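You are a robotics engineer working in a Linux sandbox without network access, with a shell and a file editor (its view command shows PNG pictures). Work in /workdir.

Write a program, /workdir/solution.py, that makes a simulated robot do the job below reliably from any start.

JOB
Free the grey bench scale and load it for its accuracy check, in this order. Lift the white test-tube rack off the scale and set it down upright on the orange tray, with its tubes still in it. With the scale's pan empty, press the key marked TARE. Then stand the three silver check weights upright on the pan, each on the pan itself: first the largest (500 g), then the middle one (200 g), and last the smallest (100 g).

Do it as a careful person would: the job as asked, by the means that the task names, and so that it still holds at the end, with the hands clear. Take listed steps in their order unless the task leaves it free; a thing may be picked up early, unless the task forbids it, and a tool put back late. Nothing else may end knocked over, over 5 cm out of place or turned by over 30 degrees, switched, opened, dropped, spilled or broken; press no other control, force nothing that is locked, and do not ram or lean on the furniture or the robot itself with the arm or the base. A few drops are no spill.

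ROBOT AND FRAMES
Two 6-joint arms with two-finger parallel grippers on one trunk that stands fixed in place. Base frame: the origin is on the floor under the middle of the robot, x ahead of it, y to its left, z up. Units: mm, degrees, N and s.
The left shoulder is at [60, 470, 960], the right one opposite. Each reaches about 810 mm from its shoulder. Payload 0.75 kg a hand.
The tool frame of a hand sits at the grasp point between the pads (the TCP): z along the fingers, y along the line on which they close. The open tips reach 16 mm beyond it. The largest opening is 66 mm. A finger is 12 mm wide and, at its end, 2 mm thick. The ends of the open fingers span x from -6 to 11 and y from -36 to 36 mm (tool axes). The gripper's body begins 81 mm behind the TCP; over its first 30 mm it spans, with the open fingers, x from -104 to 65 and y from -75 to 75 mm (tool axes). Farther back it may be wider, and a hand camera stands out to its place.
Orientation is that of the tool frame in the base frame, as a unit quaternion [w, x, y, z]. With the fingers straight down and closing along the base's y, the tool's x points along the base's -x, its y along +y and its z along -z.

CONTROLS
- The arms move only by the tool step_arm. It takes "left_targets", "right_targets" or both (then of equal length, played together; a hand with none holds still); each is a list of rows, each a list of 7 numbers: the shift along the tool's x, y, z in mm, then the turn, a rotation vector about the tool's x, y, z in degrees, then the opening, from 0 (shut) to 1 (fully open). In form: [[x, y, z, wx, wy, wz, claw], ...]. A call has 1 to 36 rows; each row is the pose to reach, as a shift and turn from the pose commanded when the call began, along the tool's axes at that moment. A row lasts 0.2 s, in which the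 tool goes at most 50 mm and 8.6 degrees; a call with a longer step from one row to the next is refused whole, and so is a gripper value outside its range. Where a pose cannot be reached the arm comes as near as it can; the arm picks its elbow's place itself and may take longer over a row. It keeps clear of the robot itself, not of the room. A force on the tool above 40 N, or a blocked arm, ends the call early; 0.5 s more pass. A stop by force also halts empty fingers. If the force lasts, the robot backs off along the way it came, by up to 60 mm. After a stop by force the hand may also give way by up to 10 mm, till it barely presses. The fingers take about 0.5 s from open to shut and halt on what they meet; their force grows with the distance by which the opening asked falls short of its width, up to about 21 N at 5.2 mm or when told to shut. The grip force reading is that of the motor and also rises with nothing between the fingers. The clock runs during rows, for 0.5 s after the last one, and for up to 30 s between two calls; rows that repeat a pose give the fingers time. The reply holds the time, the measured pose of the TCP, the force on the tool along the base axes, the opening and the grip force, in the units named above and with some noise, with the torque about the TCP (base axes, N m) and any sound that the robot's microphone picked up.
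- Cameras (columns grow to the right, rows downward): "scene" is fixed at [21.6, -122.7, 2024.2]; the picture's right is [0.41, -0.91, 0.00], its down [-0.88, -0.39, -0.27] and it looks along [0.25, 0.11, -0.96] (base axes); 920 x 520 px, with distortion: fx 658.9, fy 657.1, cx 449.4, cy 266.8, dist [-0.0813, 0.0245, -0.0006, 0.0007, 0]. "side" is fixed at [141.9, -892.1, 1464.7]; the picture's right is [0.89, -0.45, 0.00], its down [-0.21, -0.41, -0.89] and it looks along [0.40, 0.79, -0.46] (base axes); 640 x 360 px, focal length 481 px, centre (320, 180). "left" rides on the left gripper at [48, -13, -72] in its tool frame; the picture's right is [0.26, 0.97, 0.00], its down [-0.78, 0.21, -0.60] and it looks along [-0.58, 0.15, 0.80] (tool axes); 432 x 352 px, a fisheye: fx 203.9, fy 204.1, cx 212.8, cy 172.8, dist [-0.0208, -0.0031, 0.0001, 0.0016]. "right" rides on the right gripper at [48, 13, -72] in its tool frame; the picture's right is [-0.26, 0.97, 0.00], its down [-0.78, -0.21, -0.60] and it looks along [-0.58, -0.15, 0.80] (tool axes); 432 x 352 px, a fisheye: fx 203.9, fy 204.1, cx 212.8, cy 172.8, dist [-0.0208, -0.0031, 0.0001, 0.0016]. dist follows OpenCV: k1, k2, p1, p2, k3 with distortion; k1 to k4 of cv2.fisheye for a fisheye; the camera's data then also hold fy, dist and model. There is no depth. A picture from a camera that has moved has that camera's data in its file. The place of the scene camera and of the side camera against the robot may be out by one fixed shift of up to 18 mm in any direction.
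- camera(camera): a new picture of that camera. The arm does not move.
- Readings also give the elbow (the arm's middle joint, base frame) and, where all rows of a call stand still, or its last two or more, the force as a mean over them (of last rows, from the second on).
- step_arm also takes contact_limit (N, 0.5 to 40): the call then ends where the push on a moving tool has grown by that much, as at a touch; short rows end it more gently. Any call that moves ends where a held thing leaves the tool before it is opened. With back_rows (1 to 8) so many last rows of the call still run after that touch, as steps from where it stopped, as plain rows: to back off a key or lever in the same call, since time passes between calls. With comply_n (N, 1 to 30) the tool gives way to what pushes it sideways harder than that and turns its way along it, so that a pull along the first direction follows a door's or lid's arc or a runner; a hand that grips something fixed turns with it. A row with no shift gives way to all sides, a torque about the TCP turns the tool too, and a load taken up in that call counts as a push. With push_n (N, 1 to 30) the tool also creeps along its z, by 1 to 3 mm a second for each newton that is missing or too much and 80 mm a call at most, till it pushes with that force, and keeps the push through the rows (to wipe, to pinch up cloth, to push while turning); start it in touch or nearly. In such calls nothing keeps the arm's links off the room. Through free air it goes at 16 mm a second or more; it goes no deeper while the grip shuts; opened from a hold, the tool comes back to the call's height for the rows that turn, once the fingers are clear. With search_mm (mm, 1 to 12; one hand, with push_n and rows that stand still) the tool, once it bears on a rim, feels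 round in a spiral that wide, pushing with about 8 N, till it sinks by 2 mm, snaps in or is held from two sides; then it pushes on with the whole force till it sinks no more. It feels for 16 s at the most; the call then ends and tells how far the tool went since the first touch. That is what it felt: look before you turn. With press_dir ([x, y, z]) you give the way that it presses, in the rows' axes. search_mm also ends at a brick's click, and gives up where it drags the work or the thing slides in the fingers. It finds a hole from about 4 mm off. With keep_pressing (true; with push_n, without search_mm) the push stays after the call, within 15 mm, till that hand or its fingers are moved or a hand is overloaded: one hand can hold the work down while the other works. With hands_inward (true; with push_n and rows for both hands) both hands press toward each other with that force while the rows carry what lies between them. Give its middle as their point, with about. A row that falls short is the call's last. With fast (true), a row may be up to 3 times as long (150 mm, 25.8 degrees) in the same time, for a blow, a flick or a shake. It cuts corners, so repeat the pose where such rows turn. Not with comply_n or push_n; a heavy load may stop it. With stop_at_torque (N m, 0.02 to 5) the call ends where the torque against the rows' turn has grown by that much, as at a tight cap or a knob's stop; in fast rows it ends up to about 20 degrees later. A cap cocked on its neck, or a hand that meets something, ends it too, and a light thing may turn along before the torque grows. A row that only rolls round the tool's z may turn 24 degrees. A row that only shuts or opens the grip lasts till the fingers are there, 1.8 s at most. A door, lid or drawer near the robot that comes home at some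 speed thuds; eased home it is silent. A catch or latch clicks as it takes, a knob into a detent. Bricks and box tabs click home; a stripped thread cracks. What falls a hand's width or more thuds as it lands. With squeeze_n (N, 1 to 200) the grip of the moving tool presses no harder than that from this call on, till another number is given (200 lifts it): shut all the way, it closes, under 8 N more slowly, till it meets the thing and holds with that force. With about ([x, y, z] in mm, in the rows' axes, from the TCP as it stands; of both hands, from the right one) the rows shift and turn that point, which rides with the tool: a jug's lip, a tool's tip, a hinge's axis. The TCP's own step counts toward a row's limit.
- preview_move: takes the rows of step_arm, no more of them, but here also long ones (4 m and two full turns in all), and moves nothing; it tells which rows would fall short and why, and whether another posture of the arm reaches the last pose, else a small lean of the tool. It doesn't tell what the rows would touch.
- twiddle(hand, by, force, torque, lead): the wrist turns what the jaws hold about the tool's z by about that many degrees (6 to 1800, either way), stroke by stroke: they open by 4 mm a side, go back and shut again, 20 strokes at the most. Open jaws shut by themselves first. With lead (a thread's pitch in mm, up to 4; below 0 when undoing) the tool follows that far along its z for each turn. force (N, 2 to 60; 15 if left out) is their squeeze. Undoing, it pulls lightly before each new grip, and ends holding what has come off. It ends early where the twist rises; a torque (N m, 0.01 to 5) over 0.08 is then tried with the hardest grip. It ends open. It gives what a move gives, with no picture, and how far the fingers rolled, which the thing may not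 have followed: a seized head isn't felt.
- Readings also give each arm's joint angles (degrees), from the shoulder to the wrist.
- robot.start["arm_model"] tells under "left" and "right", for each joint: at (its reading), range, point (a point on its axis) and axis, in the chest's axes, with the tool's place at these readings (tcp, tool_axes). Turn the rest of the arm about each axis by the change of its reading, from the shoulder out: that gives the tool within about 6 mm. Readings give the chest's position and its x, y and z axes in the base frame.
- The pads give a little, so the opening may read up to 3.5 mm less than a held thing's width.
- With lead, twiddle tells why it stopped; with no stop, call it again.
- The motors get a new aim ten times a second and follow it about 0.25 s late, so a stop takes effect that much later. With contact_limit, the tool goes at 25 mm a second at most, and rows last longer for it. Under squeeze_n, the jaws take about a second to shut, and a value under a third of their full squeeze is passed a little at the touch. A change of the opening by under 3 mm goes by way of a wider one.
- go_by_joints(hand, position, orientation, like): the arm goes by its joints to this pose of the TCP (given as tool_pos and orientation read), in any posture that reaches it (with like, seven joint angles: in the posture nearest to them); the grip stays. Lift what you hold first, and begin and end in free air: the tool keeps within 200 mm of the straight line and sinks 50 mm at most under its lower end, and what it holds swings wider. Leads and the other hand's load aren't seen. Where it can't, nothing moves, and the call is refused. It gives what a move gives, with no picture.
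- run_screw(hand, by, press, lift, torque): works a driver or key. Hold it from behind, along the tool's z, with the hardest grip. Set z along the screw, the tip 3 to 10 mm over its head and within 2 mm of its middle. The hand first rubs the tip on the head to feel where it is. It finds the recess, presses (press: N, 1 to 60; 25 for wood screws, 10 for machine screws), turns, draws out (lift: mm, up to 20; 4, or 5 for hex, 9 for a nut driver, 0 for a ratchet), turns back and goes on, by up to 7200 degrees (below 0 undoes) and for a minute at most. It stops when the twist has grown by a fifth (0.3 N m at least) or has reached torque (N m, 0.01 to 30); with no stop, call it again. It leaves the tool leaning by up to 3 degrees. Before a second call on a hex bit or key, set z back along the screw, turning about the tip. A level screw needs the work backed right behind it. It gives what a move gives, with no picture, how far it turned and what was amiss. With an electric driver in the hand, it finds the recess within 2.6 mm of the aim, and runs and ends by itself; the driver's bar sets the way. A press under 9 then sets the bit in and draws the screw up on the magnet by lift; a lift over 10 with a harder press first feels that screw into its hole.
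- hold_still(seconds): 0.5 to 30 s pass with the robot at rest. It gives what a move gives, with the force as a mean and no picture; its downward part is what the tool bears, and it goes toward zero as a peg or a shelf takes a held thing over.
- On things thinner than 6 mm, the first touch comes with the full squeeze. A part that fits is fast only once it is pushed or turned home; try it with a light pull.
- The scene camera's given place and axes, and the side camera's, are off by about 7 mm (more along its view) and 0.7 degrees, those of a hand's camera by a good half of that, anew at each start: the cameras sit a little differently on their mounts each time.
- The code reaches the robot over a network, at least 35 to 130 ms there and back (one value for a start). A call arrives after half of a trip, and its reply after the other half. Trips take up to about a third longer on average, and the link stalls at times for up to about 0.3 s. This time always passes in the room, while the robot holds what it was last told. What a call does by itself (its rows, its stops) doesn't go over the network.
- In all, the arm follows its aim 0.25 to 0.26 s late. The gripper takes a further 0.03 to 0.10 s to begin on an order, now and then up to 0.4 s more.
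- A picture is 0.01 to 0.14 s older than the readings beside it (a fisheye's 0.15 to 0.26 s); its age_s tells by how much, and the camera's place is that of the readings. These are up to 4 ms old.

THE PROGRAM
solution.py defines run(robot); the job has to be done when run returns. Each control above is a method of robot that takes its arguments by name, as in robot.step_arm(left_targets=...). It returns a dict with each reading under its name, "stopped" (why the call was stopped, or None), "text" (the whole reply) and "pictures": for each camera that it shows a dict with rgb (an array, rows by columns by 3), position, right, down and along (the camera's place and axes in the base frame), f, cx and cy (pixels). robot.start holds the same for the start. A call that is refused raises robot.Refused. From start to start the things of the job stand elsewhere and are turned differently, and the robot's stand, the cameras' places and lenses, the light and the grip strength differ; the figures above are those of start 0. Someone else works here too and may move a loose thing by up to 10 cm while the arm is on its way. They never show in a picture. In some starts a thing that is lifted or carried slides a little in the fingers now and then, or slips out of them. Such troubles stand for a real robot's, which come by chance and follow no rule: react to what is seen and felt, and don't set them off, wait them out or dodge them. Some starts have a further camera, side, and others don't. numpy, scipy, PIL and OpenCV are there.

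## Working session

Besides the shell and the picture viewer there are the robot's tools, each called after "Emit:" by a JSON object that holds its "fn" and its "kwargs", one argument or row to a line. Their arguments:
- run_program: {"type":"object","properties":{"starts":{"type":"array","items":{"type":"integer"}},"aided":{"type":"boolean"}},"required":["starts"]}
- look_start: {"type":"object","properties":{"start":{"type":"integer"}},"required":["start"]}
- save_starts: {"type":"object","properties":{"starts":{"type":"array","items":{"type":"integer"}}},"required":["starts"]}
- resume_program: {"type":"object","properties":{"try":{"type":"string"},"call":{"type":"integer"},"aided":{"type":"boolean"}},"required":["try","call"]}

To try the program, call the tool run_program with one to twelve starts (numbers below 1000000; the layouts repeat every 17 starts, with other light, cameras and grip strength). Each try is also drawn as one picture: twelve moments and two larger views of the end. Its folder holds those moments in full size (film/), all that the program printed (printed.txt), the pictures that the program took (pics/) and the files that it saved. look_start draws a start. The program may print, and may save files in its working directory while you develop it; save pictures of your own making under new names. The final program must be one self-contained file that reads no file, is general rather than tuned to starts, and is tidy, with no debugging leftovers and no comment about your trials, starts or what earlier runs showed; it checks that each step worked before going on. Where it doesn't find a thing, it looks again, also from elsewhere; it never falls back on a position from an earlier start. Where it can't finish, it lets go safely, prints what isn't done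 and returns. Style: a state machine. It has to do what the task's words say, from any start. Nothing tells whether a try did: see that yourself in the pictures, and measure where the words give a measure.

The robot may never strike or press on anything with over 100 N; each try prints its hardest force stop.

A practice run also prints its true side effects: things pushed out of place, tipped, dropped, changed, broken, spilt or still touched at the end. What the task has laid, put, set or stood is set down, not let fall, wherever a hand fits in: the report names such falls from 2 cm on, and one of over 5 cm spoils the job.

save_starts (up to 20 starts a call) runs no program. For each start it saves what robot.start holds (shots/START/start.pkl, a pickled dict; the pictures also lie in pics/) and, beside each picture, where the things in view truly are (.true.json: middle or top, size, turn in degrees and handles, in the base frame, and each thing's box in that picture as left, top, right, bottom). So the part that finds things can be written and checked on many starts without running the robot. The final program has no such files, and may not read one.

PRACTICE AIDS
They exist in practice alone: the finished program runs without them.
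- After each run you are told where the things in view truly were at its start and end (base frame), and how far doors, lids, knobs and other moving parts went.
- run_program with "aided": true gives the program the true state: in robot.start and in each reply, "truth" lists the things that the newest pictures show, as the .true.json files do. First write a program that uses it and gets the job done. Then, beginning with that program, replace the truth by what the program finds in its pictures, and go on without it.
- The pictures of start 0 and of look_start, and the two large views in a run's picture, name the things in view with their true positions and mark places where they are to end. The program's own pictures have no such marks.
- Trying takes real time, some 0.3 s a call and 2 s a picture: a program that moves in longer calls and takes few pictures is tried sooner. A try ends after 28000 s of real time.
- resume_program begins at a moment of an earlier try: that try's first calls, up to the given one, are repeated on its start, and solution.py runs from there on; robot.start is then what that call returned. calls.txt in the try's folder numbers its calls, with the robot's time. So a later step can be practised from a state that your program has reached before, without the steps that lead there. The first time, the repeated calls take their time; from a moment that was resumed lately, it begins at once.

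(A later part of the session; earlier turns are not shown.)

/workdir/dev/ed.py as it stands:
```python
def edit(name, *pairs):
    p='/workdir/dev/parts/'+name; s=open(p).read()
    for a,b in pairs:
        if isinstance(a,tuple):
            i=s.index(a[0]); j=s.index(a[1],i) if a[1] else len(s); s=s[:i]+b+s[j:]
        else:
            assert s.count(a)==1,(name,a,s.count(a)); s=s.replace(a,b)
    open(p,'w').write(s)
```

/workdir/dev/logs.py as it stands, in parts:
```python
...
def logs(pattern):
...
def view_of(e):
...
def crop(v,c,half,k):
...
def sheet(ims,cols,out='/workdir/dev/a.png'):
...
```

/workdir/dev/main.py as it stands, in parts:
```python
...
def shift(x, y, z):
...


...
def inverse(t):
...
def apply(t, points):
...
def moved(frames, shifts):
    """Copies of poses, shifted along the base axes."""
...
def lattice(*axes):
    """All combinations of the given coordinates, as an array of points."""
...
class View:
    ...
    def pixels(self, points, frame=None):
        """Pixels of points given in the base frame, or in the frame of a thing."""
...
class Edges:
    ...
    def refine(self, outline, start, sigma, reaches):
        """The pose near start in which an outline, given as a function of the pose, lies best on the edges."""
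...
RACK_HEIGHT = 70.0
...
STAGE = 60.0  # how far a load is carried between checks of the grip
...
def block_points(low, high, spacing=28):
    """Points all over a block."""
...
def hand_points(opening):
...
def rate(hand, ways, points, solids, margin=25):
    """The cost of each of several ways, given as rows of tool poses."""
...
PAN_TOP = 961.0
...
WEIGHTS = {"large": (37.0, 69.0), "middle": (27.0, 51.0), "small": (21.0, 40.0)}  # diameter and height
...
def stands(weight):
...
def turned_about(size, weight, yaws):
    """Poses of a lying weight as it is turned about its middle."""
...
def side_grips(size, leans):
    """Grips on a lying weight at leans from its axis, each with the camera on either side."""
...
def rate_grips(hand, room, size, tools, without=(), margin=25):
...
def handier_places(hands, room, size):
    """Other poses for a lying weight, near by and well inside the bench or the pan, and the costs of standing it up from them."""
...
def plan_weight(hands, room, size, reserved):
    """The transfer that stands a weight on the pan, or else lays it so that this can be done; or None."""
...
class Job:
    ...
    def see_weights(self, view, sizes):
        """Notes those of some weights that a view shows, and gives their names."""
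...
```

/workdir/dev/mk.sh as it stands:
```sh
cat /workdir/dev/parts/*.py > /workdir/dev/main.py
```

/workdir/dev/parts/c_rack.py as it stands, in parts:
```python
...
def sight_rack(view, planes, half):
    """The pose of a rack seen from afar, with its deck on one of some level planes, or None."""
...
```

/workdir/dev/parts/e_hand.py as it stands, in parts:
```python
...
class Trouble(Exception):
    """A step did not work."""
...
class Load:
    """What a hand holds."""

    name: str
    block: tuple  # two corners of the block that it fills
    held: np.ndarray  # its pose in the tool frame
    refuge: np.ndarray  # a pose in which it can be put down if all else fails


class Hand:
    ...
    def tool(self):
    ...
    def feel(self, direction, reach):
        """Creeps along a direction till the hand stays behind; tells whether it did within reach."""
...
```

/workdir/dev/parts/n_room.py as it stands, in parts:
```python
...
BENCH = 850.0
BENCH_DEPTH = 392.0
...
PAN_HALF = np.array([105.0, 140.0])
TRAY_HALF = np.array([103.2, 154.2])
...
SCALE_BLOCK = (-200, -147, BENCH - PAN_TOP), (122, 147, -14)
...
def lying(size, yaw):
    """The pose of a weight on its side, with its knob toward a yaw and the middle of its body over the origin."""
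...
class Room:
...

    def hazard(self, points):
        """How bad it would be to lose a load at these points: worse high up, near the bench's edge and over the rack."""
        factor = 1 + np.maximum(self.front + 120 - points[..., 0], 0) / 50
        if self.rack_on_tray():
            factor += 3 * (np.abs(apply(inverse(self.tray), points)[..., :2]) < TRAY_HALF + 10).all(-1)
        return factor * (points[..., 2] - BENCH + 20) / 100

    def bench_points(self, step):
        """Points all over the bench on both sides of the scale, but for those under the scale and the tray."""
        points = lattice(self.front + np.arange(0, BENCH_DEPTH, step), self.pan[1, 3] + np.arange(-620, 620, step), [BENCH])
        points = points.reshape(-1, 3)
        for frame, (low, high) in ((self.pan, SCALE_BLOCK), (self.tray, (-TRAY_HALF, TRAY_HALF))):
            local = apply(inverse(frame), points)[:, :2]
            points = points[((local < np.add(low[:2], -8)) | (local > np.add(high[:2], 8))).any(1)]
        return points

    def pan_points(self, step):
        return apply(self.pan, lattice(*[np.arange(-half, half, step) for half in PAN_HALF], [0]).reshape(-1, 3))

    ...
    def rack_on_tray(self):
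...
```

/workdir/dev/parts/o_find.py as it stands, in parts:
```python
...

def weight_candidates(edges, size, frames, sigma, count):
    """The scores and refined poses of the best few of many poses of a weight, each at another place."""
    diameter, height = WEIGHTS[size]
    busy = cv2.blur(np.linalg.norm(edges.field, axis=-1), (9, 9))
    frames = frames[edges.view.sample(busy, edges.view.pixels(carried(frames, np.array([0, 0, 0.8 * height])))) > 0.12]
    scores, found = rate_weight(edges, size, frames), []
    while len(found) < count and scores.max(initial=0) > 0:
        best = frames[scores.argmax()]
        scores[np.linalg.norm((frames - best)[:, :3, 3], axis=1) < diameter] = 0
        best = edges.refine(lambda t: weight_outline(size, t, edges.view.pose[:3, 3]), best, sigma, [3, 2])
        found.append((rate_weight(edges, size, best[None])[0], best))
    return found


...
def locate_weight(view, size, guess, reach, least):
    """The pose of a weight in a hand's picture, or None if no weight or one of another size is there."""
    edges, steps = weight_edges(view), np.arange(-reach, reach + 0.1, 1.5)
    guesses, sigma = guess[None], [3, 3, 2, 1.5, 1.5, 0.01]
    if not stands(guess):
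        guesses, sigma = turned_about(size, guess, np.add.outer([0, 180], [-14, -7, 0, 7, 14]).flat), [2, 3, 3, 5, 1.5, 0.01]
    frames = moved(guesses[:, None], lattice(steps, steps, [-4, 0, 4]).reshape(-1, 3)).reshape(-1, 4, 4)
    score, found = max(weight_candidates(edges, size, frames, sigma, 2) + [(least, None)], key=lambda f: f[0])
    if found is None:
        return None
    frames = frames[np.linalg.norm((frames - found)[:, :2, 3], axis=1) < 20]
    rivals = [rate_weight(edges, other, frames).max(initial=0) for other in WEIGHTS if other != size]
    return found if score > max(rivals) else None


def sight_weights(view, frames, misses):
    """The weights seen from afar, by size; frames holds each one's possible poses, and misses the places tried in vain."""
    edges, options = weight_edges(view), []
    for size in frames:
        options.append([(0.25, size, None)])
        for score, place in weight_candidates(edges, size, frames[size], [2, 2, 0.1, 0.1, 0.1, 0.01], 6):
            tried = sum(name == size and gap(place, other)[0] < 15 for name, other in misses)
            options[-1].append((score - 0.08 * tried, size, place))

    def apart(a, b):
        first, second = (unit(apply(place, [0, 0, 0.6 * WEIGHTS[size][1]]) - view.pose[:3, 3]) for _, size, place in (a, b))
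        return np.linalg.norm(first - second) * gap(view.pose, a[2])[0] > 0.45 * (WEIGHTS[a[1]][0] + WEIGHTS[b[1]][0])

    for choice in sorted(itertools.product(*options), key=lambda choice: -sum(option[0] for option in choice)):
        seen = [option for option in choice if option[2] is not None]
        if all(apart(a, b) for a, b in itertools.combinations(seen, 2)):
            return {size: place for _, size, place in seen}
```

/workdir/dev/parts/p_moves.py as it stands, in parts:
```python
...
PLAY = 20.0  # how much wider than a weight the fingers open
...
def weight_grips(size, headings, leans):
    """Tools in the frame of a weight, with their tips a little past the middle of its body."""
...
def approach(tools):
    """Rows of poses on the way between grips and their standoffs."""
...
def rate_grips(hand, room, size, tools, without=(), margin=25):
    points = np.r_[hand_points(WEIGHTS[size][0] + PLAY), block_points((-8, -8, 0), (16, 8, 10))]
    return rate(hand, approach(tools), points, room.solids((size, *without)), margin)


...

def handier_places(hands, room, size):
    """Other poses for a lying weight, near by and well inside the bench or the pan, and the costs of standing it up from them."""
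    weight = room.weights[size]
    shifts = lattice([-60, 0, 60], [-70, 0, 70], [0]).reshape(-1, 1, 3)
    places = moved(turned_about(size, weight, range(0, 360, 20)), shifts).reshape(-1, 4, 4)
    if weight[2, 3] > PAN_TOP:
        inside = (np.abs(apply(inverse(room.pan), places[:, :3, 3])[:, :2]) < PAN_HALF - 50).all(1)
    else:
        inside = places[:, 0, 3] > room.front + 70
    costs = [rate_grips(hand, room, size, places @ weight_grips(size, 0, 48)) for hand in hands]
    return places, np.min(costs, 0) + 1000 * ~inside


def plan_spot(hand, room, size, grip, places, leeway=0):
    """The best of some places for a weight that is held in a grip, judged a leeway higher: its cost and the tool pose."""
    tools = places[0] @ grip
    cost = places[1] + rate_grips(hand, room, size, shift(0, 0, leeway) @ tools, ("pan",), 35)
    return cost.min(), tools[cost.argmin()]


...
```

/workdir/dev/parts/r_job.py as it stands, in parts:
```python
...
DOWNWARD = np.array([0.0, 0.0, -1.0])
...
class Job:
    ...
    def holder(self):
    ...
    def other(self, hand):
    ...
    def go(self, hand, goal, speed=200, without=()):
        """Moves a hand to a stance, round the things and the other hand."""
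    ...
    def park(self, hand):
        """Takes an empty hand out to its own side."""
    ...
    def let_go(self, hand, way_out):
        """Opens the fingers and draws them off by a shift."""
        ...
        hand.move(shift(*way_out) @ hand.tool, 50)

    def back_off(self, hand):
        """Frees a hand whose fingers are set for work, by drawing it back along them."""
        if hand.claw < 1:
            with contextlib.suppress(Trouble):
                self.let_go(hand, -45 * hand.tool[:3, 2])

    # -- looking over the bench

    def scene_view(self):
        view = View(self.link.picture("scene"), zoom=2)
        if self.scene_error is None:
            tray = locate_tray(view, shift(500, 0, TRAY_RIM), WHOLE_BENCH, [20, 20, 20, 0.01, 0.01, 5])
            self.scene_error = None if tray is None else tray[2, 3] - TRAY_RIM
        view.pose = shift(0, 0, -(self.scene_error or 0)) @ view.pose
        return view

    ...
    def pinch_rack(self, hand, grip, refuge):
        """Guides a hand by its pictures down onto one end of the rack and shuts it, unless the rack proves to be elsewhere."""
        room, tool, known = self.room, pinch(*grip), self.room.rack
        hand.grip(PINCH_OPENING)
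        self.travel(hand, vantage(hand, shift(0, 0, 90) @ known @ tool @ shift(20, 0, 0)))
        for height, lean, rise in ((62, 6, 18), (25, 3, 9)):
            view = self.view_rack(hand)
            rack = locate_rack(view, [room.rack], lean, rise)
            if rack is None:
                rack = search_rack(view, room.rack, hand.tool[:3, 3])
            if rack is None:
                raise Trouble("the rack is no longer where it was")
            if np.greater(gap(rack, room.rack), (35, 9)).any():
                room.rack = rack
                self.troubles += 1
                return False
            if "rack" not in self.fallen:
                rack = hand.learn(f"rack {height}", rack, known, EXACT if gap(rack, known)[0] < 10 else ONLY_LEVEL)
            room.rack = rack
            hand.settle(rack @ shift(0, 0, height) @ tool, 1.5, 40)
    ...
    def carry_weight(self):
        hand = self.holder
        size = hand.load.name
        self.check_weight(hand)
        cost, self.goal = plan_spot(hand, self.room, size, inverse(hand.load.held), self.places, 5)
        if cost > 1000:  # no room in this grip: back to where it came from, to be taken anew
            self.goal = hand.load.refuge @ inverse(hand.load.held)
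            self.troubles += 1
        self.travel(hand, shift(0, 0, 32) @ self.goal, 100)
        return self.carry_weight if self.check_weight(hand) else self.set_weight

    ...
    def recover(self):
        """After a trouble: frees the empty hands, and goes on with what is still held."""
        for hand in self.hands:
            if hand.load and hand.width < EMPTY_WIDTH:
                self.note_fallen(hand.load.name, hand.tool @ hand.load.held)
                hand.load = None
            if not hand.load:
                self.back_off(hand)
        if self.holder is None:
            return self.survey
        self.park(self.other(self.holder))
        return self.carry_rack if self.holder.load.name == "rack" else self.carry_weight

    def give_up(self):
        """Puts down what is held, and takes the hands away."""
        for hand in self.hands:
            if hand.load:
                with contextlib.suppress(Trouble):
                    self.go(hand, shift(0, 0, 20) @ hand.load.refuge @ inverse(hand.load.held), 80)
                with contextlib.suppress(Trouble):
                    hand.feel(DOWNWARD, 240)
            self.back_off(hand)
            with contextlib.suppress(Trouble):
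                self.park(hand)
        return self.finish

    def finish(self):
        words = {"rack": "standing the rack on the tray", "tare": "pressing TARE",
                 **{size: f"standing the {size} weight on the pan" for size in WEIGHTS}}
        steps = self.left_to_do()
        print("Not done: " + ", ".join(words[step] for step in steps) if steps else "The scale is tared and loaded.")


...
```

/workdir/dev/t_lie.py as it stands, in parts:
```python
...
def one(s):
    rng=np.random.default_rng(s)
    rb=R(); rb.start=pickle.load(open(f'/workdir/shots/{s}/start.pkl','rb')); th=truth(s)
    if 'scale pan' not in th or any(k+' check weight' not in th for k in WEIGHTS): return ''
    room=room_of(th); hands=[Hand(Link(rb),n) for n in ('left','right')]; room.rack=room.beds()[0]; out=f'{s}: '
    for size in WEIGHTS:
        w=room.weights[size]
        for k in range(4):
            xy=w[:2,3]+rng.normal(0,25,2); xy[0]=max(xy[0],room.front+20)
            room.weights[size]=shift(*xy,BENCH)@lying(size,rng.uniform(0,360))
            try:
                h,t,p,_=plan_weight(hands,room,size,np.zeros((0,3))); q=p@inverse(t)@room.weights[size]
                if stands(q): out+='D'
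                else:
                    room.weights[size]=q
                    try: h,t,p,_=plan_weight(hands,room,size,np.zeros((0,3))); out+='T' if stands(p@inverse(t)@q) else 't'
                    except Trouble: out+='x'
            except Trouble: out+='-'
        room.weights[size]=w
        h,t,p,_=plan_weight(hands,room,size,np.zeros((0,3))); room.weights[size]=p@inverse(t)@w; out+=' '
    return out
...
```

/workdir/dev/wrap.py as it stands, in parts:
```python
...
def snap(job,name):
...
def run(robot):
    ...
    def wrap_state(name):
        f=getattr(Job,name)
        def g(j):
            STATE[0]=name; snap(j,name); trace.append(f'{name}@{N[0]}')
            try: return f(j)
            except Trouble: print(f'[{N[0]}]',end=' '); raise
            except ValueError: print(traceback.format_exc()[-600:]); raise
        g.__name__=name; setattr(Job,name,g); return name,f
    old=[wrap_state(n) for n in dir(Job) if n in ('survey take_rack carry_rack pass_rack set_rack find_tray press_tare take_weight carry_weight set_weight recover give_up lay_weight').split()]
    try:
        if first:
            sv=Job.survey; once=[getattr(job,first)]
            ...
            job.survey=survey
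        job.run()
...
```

View /workdir/dev/a.png

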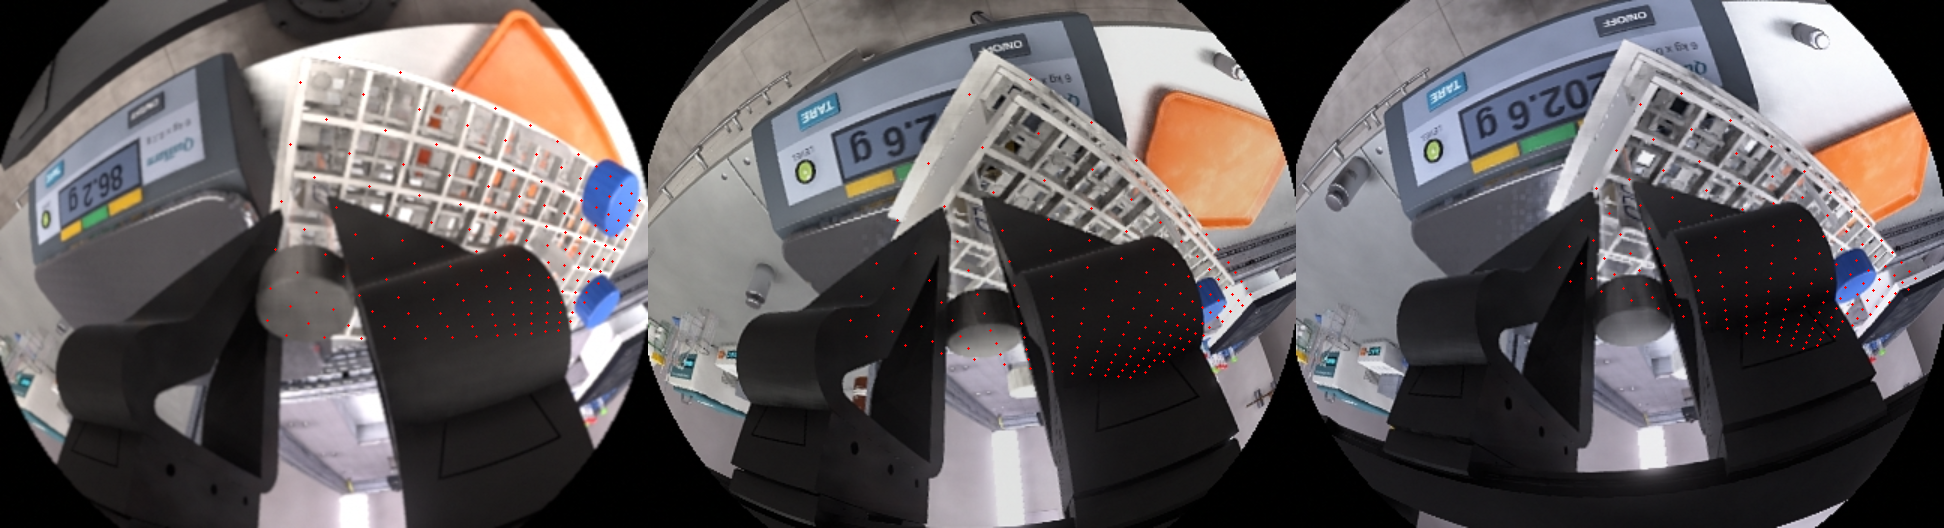

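```bash
cd /workdir/dev; python - <<'E'
from ed import edit
edit('e_hand.py',("    refuge: np.ndarray  # a pose in which it can be put down if all else fails\n","    refuge: np.ndarray  # a pose in which it can be put down if all else fails\n    troubles: int = 0\n"))
edit('r_job.py',
('''        if cost > 1000:  # no room in this grip: back to where it came from, to be taken anew
            self.goal = hand.load.refuge @ inverse(hand.load.held)
            self.troubles += 1
''','''        if cost > 1000:
            raise Trouble(f"there is no room to set the {size} weight down")
'''),
("self.let_go(hand, -45 * hand.tool[:3, 2])","self.let_go(hand, -60 * hand.tool[:3, 2])"),
('''        if rack is None:
            raise Trouble("the rack is not seen in the hand")''','''        if rack is None:
            rack = sight_rack(self.scene_view(), [shift(*guess[:2, 3], PAN_TOP + RACK_HEIGHT)], (200, 200))
        if rack is None:
            raise Trouble("the rack is not seen in the hand")'''),
(('''        if self.holder is None:
            return self.survey''','    def finish('),'''        if self.holder is None:
            return self.survey
        load = self.holder.load
        load.troubles += 1
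        if load.troubles > 3:
            return self.start_over
        self.park(self.other(self.holder))
        return self.carry_rack if load.name == "rack" else self.carry_weight

    def start_over(self):
        """Puts down what is held, to take it anew."""
        self.empty_hands()
        return self.survey

    def give_up(self):
        self.empty_hands()
        return self.finish

'''),
('''    # -- looking over the bench
''','''    def empty_hands(self):
        """Sets down what is held, in its refuge if that can be reached, and takes the hands away."""
        for hand in self.hands:
            if hand.load:
                with contextlib.suppress(Trouble):
                    self.go(hand, shift(0, 0, 20) @ hand.load.refuge @ inverse(hand.load.held), 80)
                with contextlib.suppress(Trouble):
                    hand.feel(DOWNWARD, 240)
            self.back_off(hand)
            with contextlib.suppress(Trouble):
                self.park(hand)

    # -- looking over the bench
'''))
E
sed -i 's/give_up lay_weight/give_up start_over/' wrap.py; sh mk.sh; cat > t_sw.py <<'E'
from logs import *
import sys
for run in sys.argv[1:]:
    S=pickle.load(open(f'/workdir/runs/{run}/snap.pkl','rb')); es=list(logs(run)); ims=[]
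    for n,(name,blob) in S.items():
        job=pickle.loads(blob)
        for k in job.fallen:
            if k in job.room.weights and name in('take_weight','recover'):
                w=job.room.weights[k]; e=[e for e in es if e['n']<=n][-1]; t=e['truth'][k+' check weight']; off=job.room.pan[:3,3]-e['truth']['scale pan']['top']
                print(run,n,name,k,apply(w,[0,0,.43*WEIGHTS[k][1]]),w[:3,2],'truth',t['centre']+off,t.get('tilt'),t.get('yaw'))
E
python t_sw.py 016_start7 016_start13 | cut -c5-
```

```text
start7 274 take_weight small [341.4 -13.  863.5] [0.7 0.7 0. ] truth [366.    3.7 861. ] 90 -127.0
start7 278 recover small [341.4 -13.  863.5] [0.7 0.7 0. ] truth [366.    3.7 861. ] 90 -127.0
start7 286 take_weight small [ 547.3 -209.4  972.5] [-0.3 -1.  -0. ] truth [366.    3.7 861. ] 90 -127.0
start7 289 recover small [ 547.3 -209.4  972.5] [-0.3 -1.  -0. ] truth [366.    3.7 861. ] 90 -127.0
start7 307 take_weight small [ 538.7 -240.9  971.5] [0.3 1.  0. ] truth [366.    3.7 861. ] 90 -127.0
start7 310 recover small [ 538.7 -240.9  971.5] [0.3 1.  0. ] truth [366.    3.7 861. ] 90 -127.0
start7 322 take_weight small [ 555.8 -243.4  972.4] [ 0.3  1.  -0. ] truth [366.    3.7 861. ] 90 -127.0
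start7 325 recover small [ 555.8 -243.4  972.4] [ 0.3  1.  -0. ] truth [366.    3.7 861. ] 90 -127.0
start13 183 take_weight small [419.  357.7 862.6] [-0. -1. -0.] truth [419.9 363.8 861. ] 90 -4.0
start13 187 recover small [418.1 366.4 862.6] [0.1 1.  0. ] truth [419.9 363.8 861. ] 90 -4.0
start13 192 take_weight small [419.  357.7 862.7] [-0. -1. -0.] truth [419.9 363.8 861. ] 90 -4.0
start13 196 recover small [418.2 365.8 862.7] [0.1 1.  0. ] truth [419.9 363.8 861. ] 90 -4.0
start13 201 take_weight small [419.  357.7 862.7] [-0. -1. -0.] truth [419.9 363.8 861. ] 90 -4.0
start13 205 recover small [418.3 366.2 862.7] [0.1 1.  0. ] truth [419.9 363.8 861. ] 90 -4.0
start13 210 take_weight small [419.  357.7 862.7] [-0. -1. -0.] truth [419.9 363.8 861. ] 90 -4.0
start13 214 recover small [418.1 366.3 862.7] [0.1 1.  0. ] truth [419.9 363.8 861. ] 90 -4.0
start13 219 take_weight small [419.  357.7 862.9] [-0. -1. -0.] truth [419.9 363.8 861. ] 90 -4.0
start13 223 recover small [418.1 365.8 862.9] [0.1 1.  0. ] truth [419.9 363.8 861. ] 90 -4.0
start13 228 take_weight small [419.  357.7 862.6] [-0. -1. -0.] truth [419.9 363.8 861. ] 90 -4.0
start13 232 recover small [418.2 365.6 862.6] [0.1 1.  0. ] truth [419.9 363.8 861. ] 90 -4.0
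start13 237 take_weight small [419.  357.7 862.5] [-0. -1. -0.] truth [419.9 363.8 861. ] 90 -4.0
start13 241 recover small [418.1 366.  862.5] [0.1 1.  0. ] truth [419.9 363.8 861. ] 90 -4.0
start13 246 take_weight small [419.  357.7 862.6] [-0. -1. -0.] truth [419.9 363.8 861. ] 90 -4.0
start13 250 recover small [418.  366.1 862.6] [0.1 1.  0. ] truth [419.9 363.8 861. ] 90 -4.0
start13 255 take_weight small [419.  357.7 862.7] [-0. -1. -0.] truth [419.9 363.8 861. ] 90 -4.0
start13 259 recover small [417.9 365.9 862.7] [0.1 1.  0. ] truth [419.9 363.8 861. ] 90 -4.0
start13 264 take_weight small [419.  357.7 863. ] [-0. -1. -0.] truth [419.9 363.8 861. ] 90 -4.0
start13 268 recover small [418.2 365.8 863. ] [0.1 1.  0. ] truth [419.9 363.8 861. ] 90 -4.0
start13 273 take_weight small [419.  357.7 862.5] [-0. -1. -0.] truth [419.9 363.8 861. ] 90 -4.0
```

```bash
cd /workdir/dev; python - <<'E'
from logs import *
ims=[]
for run,ns in (('016_start7',range(270,279)),('016_start13',range(179,188))):
    es=[e for e in logs(run) if e['n'] in ns]
    print([(e['n'],e['hand']) for e in es])
    for e in [e for e in es if not e['hand']][:1]+[e for e in es if e['hand']][-2:]:
        v=view_of(e); t=np.array(e['truth']['small check weight']['centre'])+e['room']['pan'][:3,3]-e['truth']['scale pan']['top']
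        if e['hand']: im=e['pic']['rgb'][:,:,::-1].copy(); cv2.circle(im,tuple(int(a) for a in v.pixels(t)),3,(0,0,255))
        else: im=crop(v,v.pixels(t),(108,88),2)
        cv2.putText(im,f"{run} {e['n']} {e['tag']}",(4,16),0,.5,(0,255,255),1); ims.append(im)
sheet(ims,3)
E
```

```text
[(273, None), (274, None), (278, 'left')]
[(183, None), (187, 'left')]
```

View /workdir/dev/a.png

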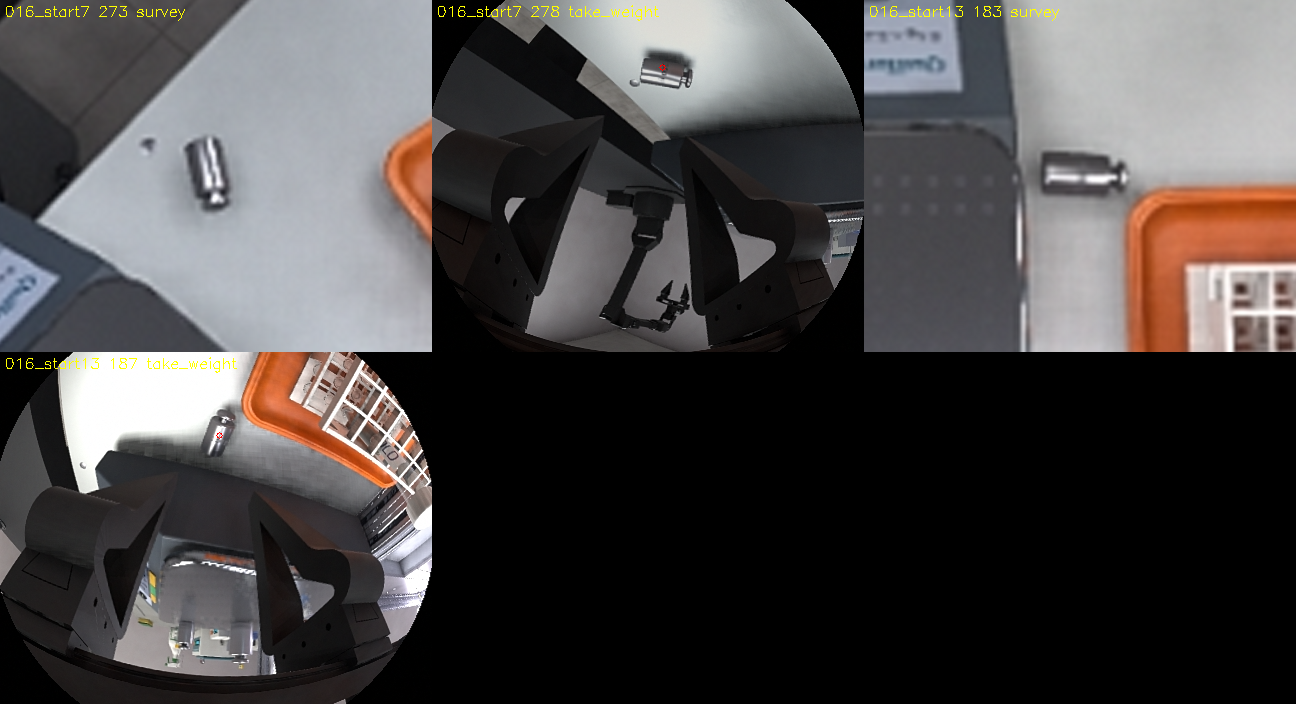

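```bash
cd /workdir/dev; cat > t_ly2.py <<'E'
from logs import *
for run,n in (('016_start7',273),('016_start13',187)):
    S=pickle.load(open(f'/workdir/runs/{run}/snap.pkl','rb')); job=pickle.loads(S[n][1]); room=job.room; size='small'
    if run[-1]=='7':
        e=[e for e in logs(run) if e['n']==273][0]; v=view_of(e); room.weights.pop(size,None); job.misses=[]; job.backdrop.grey=job.backdrop.grey.astype(np.float32)
        job.see_weights(v,[size])
    w=room.weights[size]; print(run,apply(w,[0,0,17]),w[:3,2])
    for h in job.hands:
        for leans in ((44,48,52),range(42,139,16)):
            print(h.name,[int(min(rate_grips(h,room,size,w@g).min(),9999)) for g in side_grips(size,leans)])
    p=handier_places(job.hands,room,size); print(np.sort(p[1])[:12])
    plan=plan_weight(job.hands,room,size,np.zeros((0,3))); print(plan and plan[0].name)
E
python t_ly2.py
```

```text
016_start7 [360.4   4.  857.5] [ 0.9 -0.5 -0. ]
left [9999, 9999, 9999, 9999, 9999, 9999]
left [9999, 9999, 9999, 9999, 9999, 9999, 1080, 1080, 1076, 1077, 1082, 1083, 1100, 1260]
right [3614, 2396, 2924, 1931, 2342, 1585]
right [4034, 2691, 1709, 1007, 1085, 1082, 1079, 1079, 1081, 1081, 1088, 1088, 1007, 1007]
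[1001.5 1001.6 1001.8 1007.2 1110.4 1110.7 1110.7 1111.  1111.3 1123.5 1131.3 1132.2]
None
016_start13 [418.  366.2 862.6] [0.1 1.  0. ]
left [1982, 1650, 1699, 1499, 1516, 1395]
left [2184, 1737, 1345, 1240, 1097, 1070, 1258, 1122, 2500, 2000, 7566, 7514, 9999, 9999]
right [9999, 9999, 9999, 9999, 9999, 9999]
right [9999, 9999, 9999, 9999, 9999, 9999, 9999, 9999, 9999, 9999, 9999, 9999, 9999, 9999]
[  39.6   39.7   39.8   40.    40.1   40.5   41.7   41.9   43.2   50.2 1001.3 1001.5]
None
```

```bash
cd /workdir/dev; python - <<'E'
from ed import edit
edit('o_find.py',
('''def weight_candidates(edges, size, frames, sigma, count):
    """The scores and refined poses of the best few of many poses of a weight, each at another place."""
''','''def weight_candidates(edges, size, frames, spread, count):
    """The scores and refined poses of the best few of many poses of a weight, each at another place.

    The spread tells how unsure they are along the bench, in height and in tilt."""
    along, up, tilt = spread
'''),
('''        best = edges.refine(lambda''','''        sigma = [along, along, up, tilt, tilt, 0.01] if stands(best) else [up, along, along, 5, tilt, 0.01]
        best = edges.refine(lambda'''),
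('''    guesses, sigma = guess[None], [3, 3, 2, 1.5, 1.5, 0.01]
    if not stands(guess):
        guesses, sigma = turned_about(size, guess, np.add.outer([0, 180], [-14, -7, 0, 7, 14]).flat), [2, 3, 3, 5, 1.5, 0.01]
''','''    guesses = guess[None] if stands(guess) else turned_about(size, guess, np.add.outer([0, 180], range(-14, 15, 7)).flat)
'''),
("weight_candidates(edges, size, frames, sigma, 2)","weight_candidates(edges, size, frames, (3, 2, 1.5), 2)"),
("frames[size], [2, 2, 0.1, 0.1, 0.1, 0.01], 6)","frames[size], (2, 0.1, 0.1), 6)"))
edit('p_moves.py',
('''    points = np.r_[hand_points(WEIGHTS[size][0] + PLAY), block_points((-8, -8, 0), (16, 8, 10))]
    return rate(hand, approach(tools), points''','''    """The costs of grips on a weight; the finger ends may come down to what it rests on."""
    points = np.r_[hand_points(WEIGHTS[size][0] + PLAY), block_points((-8, -8, 0), (16, 8, 10))]
    return rate(hand, approach(shift(0, 0, 2.5) @ tools), points'''))
E
sh mk.sh; python t_ly2.py; cat t_plan.py | head -30; sed -i 's/h,t,p,_=plan_weight(hands,room,size,np.zeros((0,3))); q=/h,t,p,_=pw(hands,room,size,np.zeros((0,3))); q=/; s/try: h,t,p,_=plan_weight/try: h,t,p,_=pw/' t_lie.py; sed -i '2a def pw(*a):\n    p=plan_weight(*a)\n    if p is None: raise Trouble()\n    return p' t_lie.py; time python t_lie.py
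```

```text
016_start7 [361.2   2.7 860.5] [ 0.8 -0.6  0. ]
left [9999, 9999, 9999, 9999, 9999, 9999]
left [9999, 9999, 9999, 9999, 9999, 9999, 29, 30, 24, 26, 27, 28, 34, 1002]
right [1007, 1327, 1871, 1198, 1546, 1126]
right [1007, 1007, 1261, 1068, 45, 30, 29, 29, 31, 30, 1008, 1039, 1049, 1137]
[  36.8   37.    37.3   38.    41.7   57.4 1001.4 1001.5 1001.6 1036.5 1036.6 1036.7]
right
016_start13 [418.  366.2 862.6] [0.1 1.  0. ]
left [1902, 1597, 1642, 1464, 1476, 1364]
left [2089, 1685, 1307, 1210, 1072, 49, 1219, 1083, 2320, 1833, 6993, 6966, 9999, 9999]
right [9999, 9999, 9999, 9999, 9999, 9999]
right [9999, 9999, 9999, 9999, 9999, 9999, 9999, 9999, 9999, 9999, 9999, 9999, 9999, 9999]
[  22.    22.2   22.3   22.5   22.6   23.    24.1   24.2   25.6   31.3 1001.3 1001.5]
left
import sys,time; sys.path.insert(0,'/workdir/dev')
from main import *
from green import truth
import pickle
np.set_printoptions(precision=0,suppress=True,linewidth=200)
class R: pass
def room_of(th,front=None):
    r=Room(); r.pan=shift(*th['scale pan']['top']); t=th['orange tray']; r.tray=level(*t['centre'][:2],TRAY_RIM,t['yaw'])
    t=th['test-tube rack']; r.rack=level(*t['centre'][:2],t['foot_top_z'][1],wrap(t['yaw'],180))
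    r.weights={s:shift(*th[s+' check weight']['centre'][:2],th[s+' check weight']['foot_top_z'][0]) for s in WEIGHTS}
    r.front=r.pan[0,3]-(262 if r.pan[0,3]==511 else 182)
    return r
if __name__=='__main__':
  for s in map(int,sys.argv[1:]):
    rb=R(); rb.start=pickle.load(open(f'/workdir/shots/{s}/start.pkl','rb')); room=room_of(truth(s))
    hands=[Hand(Link(rb),n) for n in ('left','right')]
    t0=time.time(); out=[]
    try:
        legs=plan_rack(hands,room)
        out.append(''); room.rack=legs[-1][2]
        h,g=plan_key(hands,room); out.append(f"key {h.name[0]} {polar(h,room.pan@KEY@g)[3:]}")
        for i,size in enumerate(WEIGHTS):
            h,t,p=plan_weight(hands,room,size,reserve(hands,room,list(WEIGHTS)[i+1:]))
            near,c=[crowding(h,approach(x),hand_points(WEIGHTS[size][0]+PLAY),room.solids((size,'bench','pan')),25)[1].min() for x in (t,p)]
            room.weights[size]=p@inverse(t)@room.weights[size]
            out.append(f"{size[0]} {h.name[0]} {polar(h,t)[3:]} d{near:.0f} ->{(room.weights[size]-room.pan)[:2,3]}{polar(h,p)[3]:.0f} d{c:.0f}")
    except Trouble as e: out.append(str(e))
    print(s,' | '.join(out),f'{time.time()-t0:.1f}s')
0: TTDT DDTD TTDD | 1: DDDD ---- -TDT | 2: DDDD DDDD DT-D | 3: TTDD DDTD DT-T | 4: TTTT --DT -T-- | 5: TTDD TDDT T-TT | 6: TTTT T--T TDDD | 7: DTDT D-TT DDDT | 8: DDTD TDTT -D-- | 9: DTT- TDDT T-D- | 10: DTTT -T-T D-T- | 11: DDDD TDTD DDDD | 12: TTTD D-DT -D-- | 13: DTTD --TD TTDT | 14: DDDD DDDD ---T | 15: DTD- TTDD TDDD | 16: TTTD DDDD TTT- 
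real	1m40.947s
user	2m55.175s
sys	0m3.242s
```

```bash
cd /workdir/dev; python - <<'E'
from ed import edit
edit('p_moves.py',(("def handier_places(","def plan_spot("),'''def handier_places(hands, room, size):
    """Other poses for a lying weight, well inside the bench or the pan, and the costs of standing it up from them."""
    spots = np.r_[room.bench_points(60, 45), apply(room.pan, lattice([-45, 0, 45], [-70, 0, 70], [0]).reshape(-1, 3))]
    away = np.linalg.norm((spots - room.weights[size][:3, 3]) * [1, 1, 2], axis=1)
    spots, away = spots[away < 400], away[away < 400]
    places = moved(np.array([lying(size, yaw) for yaw in range(0, 360, 20)]), spots[:, None]).reshape(-1, 4, 4)
    costs = np.min([rate_grips(hand, room, size, places @ weight_grips(size, 0, 48)) for hand in hands], 0)
    costs += np.repeat(away / 20, 18)
    best = np.argsort(costs)[:150]
    return places[best], costs[best]


'''))
edit('n_room.py',(("    def bench_points(","    def pan_points("),'''    def bench_points(self, step, margin=8):
        """Points all over the bench on both sides of the scale, a margin off its edges, the scale and the tray."""
        points = lattice(self.front + np.arange(margin, BENCH_DEPTH - margin, step),
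                         self.pan[1, 3] + np.arange(-620, 620, step), [BENCH]).reshape(-1, 3)
        for frame, (low, high) in ((self.pan, SCALE_BLOCK), (self.tray, (-TRAY_HALF, TRAY_HALF))):
            local = apply(inverse(frame), points)[:, :2]
            points = points[((local + margin < low[:2]) | (local - margin > high[:2])).any(1)]
        return points

'''))
E
sh mk.sh; python - <<'E'
s=open('/workdir/dev/t_lie.py').read()
s=s.replace("            xy=w[:2,3]+rng.normal(0,25,2); xy[0]=max(xy[0],room.front+20)\n","            P=room.bench_points(10,25); P=P[np.linalg.norm(P[:,:2]-(w[:2,3]*.7+room.pan[:2,3]*.3),axis=1)<90]; xy=P[rng.integers(len(P)),:2]\n")
s=s.replace("except Trouble: out+='-'","except Trouble: out+='-'; print(s,size,xy-room.pan[:2,3],room.weights[size][:2,2]*10,file=sys.stderr)")
open('/workdir/dev/t_lie.py','w').write(s)
E
time python t_lie.py 2>err.txt; sort -n err.txt | tr '\n' ';'
```

```text
0: TTDD DDD- -TTT | 1: DTTT TDD- TDDD | 2: -DDD TTDT TDTT | 3: TDTT TDDD -TT- | 4: TTDT T-TD ---- | 5: DTTT TTDT TTT- | 6: TT-D TDTD TT-- | 7: TDTD -DTT DDTD | 8: TTDT TTTT TT-- | 9: TDD- TTTT T-DT | 10: TDDT ---- DTT- | 11: DDTD T--D DTTT | 12: TTTT --TD DDDT | 13: TDTT -TT- DTDT | 14: TDD- DDDT TD-D | 15: DTDT -DD- TTD- | 16: -TDT TTTD T-T- 
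0 middle [ 163. -180.] [10.  0.];0 small [-107.  190.] [10.  2.];1 middle [  53. -180.] [-10.  -2.];2 large [  33. -270.] [-3. 10.];3 small [-17. 180.] [-6. -8.];3 small [-87. 200.] [-9. -5.];4 middle [ 163. -170.] [ 7. -7.];4 small [  3. 200.] [  2. -10.];4 small [ 13. 190.] [10. -2.];4 small [-47. 180.] [ 9. -4.];4 small [-47. 200.] [10. -1.];5 small [ 43. 200.] [-10.   0.];6 large [ -77. -180.] [10. -1.];6 small [-117.  180.] [ 3. 10.];6 small [-117.  180.] [10.  3.];7 middle [ 173. -110.] [ 4. -9.];8 small [-137.  190.] [-8. -5.];8 small [-87. 190.] [-0. 10.];9 large [  83. -180.] [ 9. -5.];9 small [-157.  180.] [10. -1.];10 middle [ 153. -120.] [ 5. -8.];10 middle [ 163. -190.] [ 5. -9.];10 middle [ 173. -190.] [-9.  5.];10 middle [ 183. -100.] [-5.  9.];10 small [-117.  280.] [ -0. -10.];11 middle [  33. -180.] [ 9. -3.];11 middle [ 183. -210.] [-7.  7.];12 middle [ 133. -190.] [ 8. -6.];12 middle [ 173. -150.] [7. 7.];13 middle [  53. -180.] [10.  0.];13 middle [ 103. -190.] [ 4. -9.];14 large [  -7. -180.] [-10.  -3.];14 small [-117.  220.] [ 1. 10.];15 middle [ 103. -180.] [ 6. -8.];15 middle [ 113. -200.] [-6.  8.];15 small [-77. 220.] [ 1. 10.];16 large [  33. -180.] [-9.  4.];16 small [-137.  180.] [10. -3.];16 small [-27. 180.] [5. 9.];
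real	2m8.898s
user	3m45.962s
sys	0m8.315s
```

```bash
cd /workdir/dev; python - <<'E'
from ed import edit
edit('n_room.py',(("    def hazard(","    def bench_points("),'''    def hazard(self, points):
        """How bad it would be to lose a load at points: worse high up, and by the bench's edge, the scale or the rack."""
        factor = 1 + np.maximum(self.front + 120 - points[..., 0], 0) / 50
        beside = (np.abs(apply(inverse(self.pan), points)[..., :2]) - PAN_HALF).max(-1)
        factor += 1.5 * (beside > 0) * (beside < 70)
        if self.rack_on_tray():
            factor += 3 * (np.abs(apply(inverse(self.tray), points)[..., :2]) < TRAY_HALF + 10).all(-1)
        return factor * (points[..., 2] - BENCH + 20) / 100

'''))
E
sh mk.sh; echo '{}' > cfg.json
```

```text
(no output)
```

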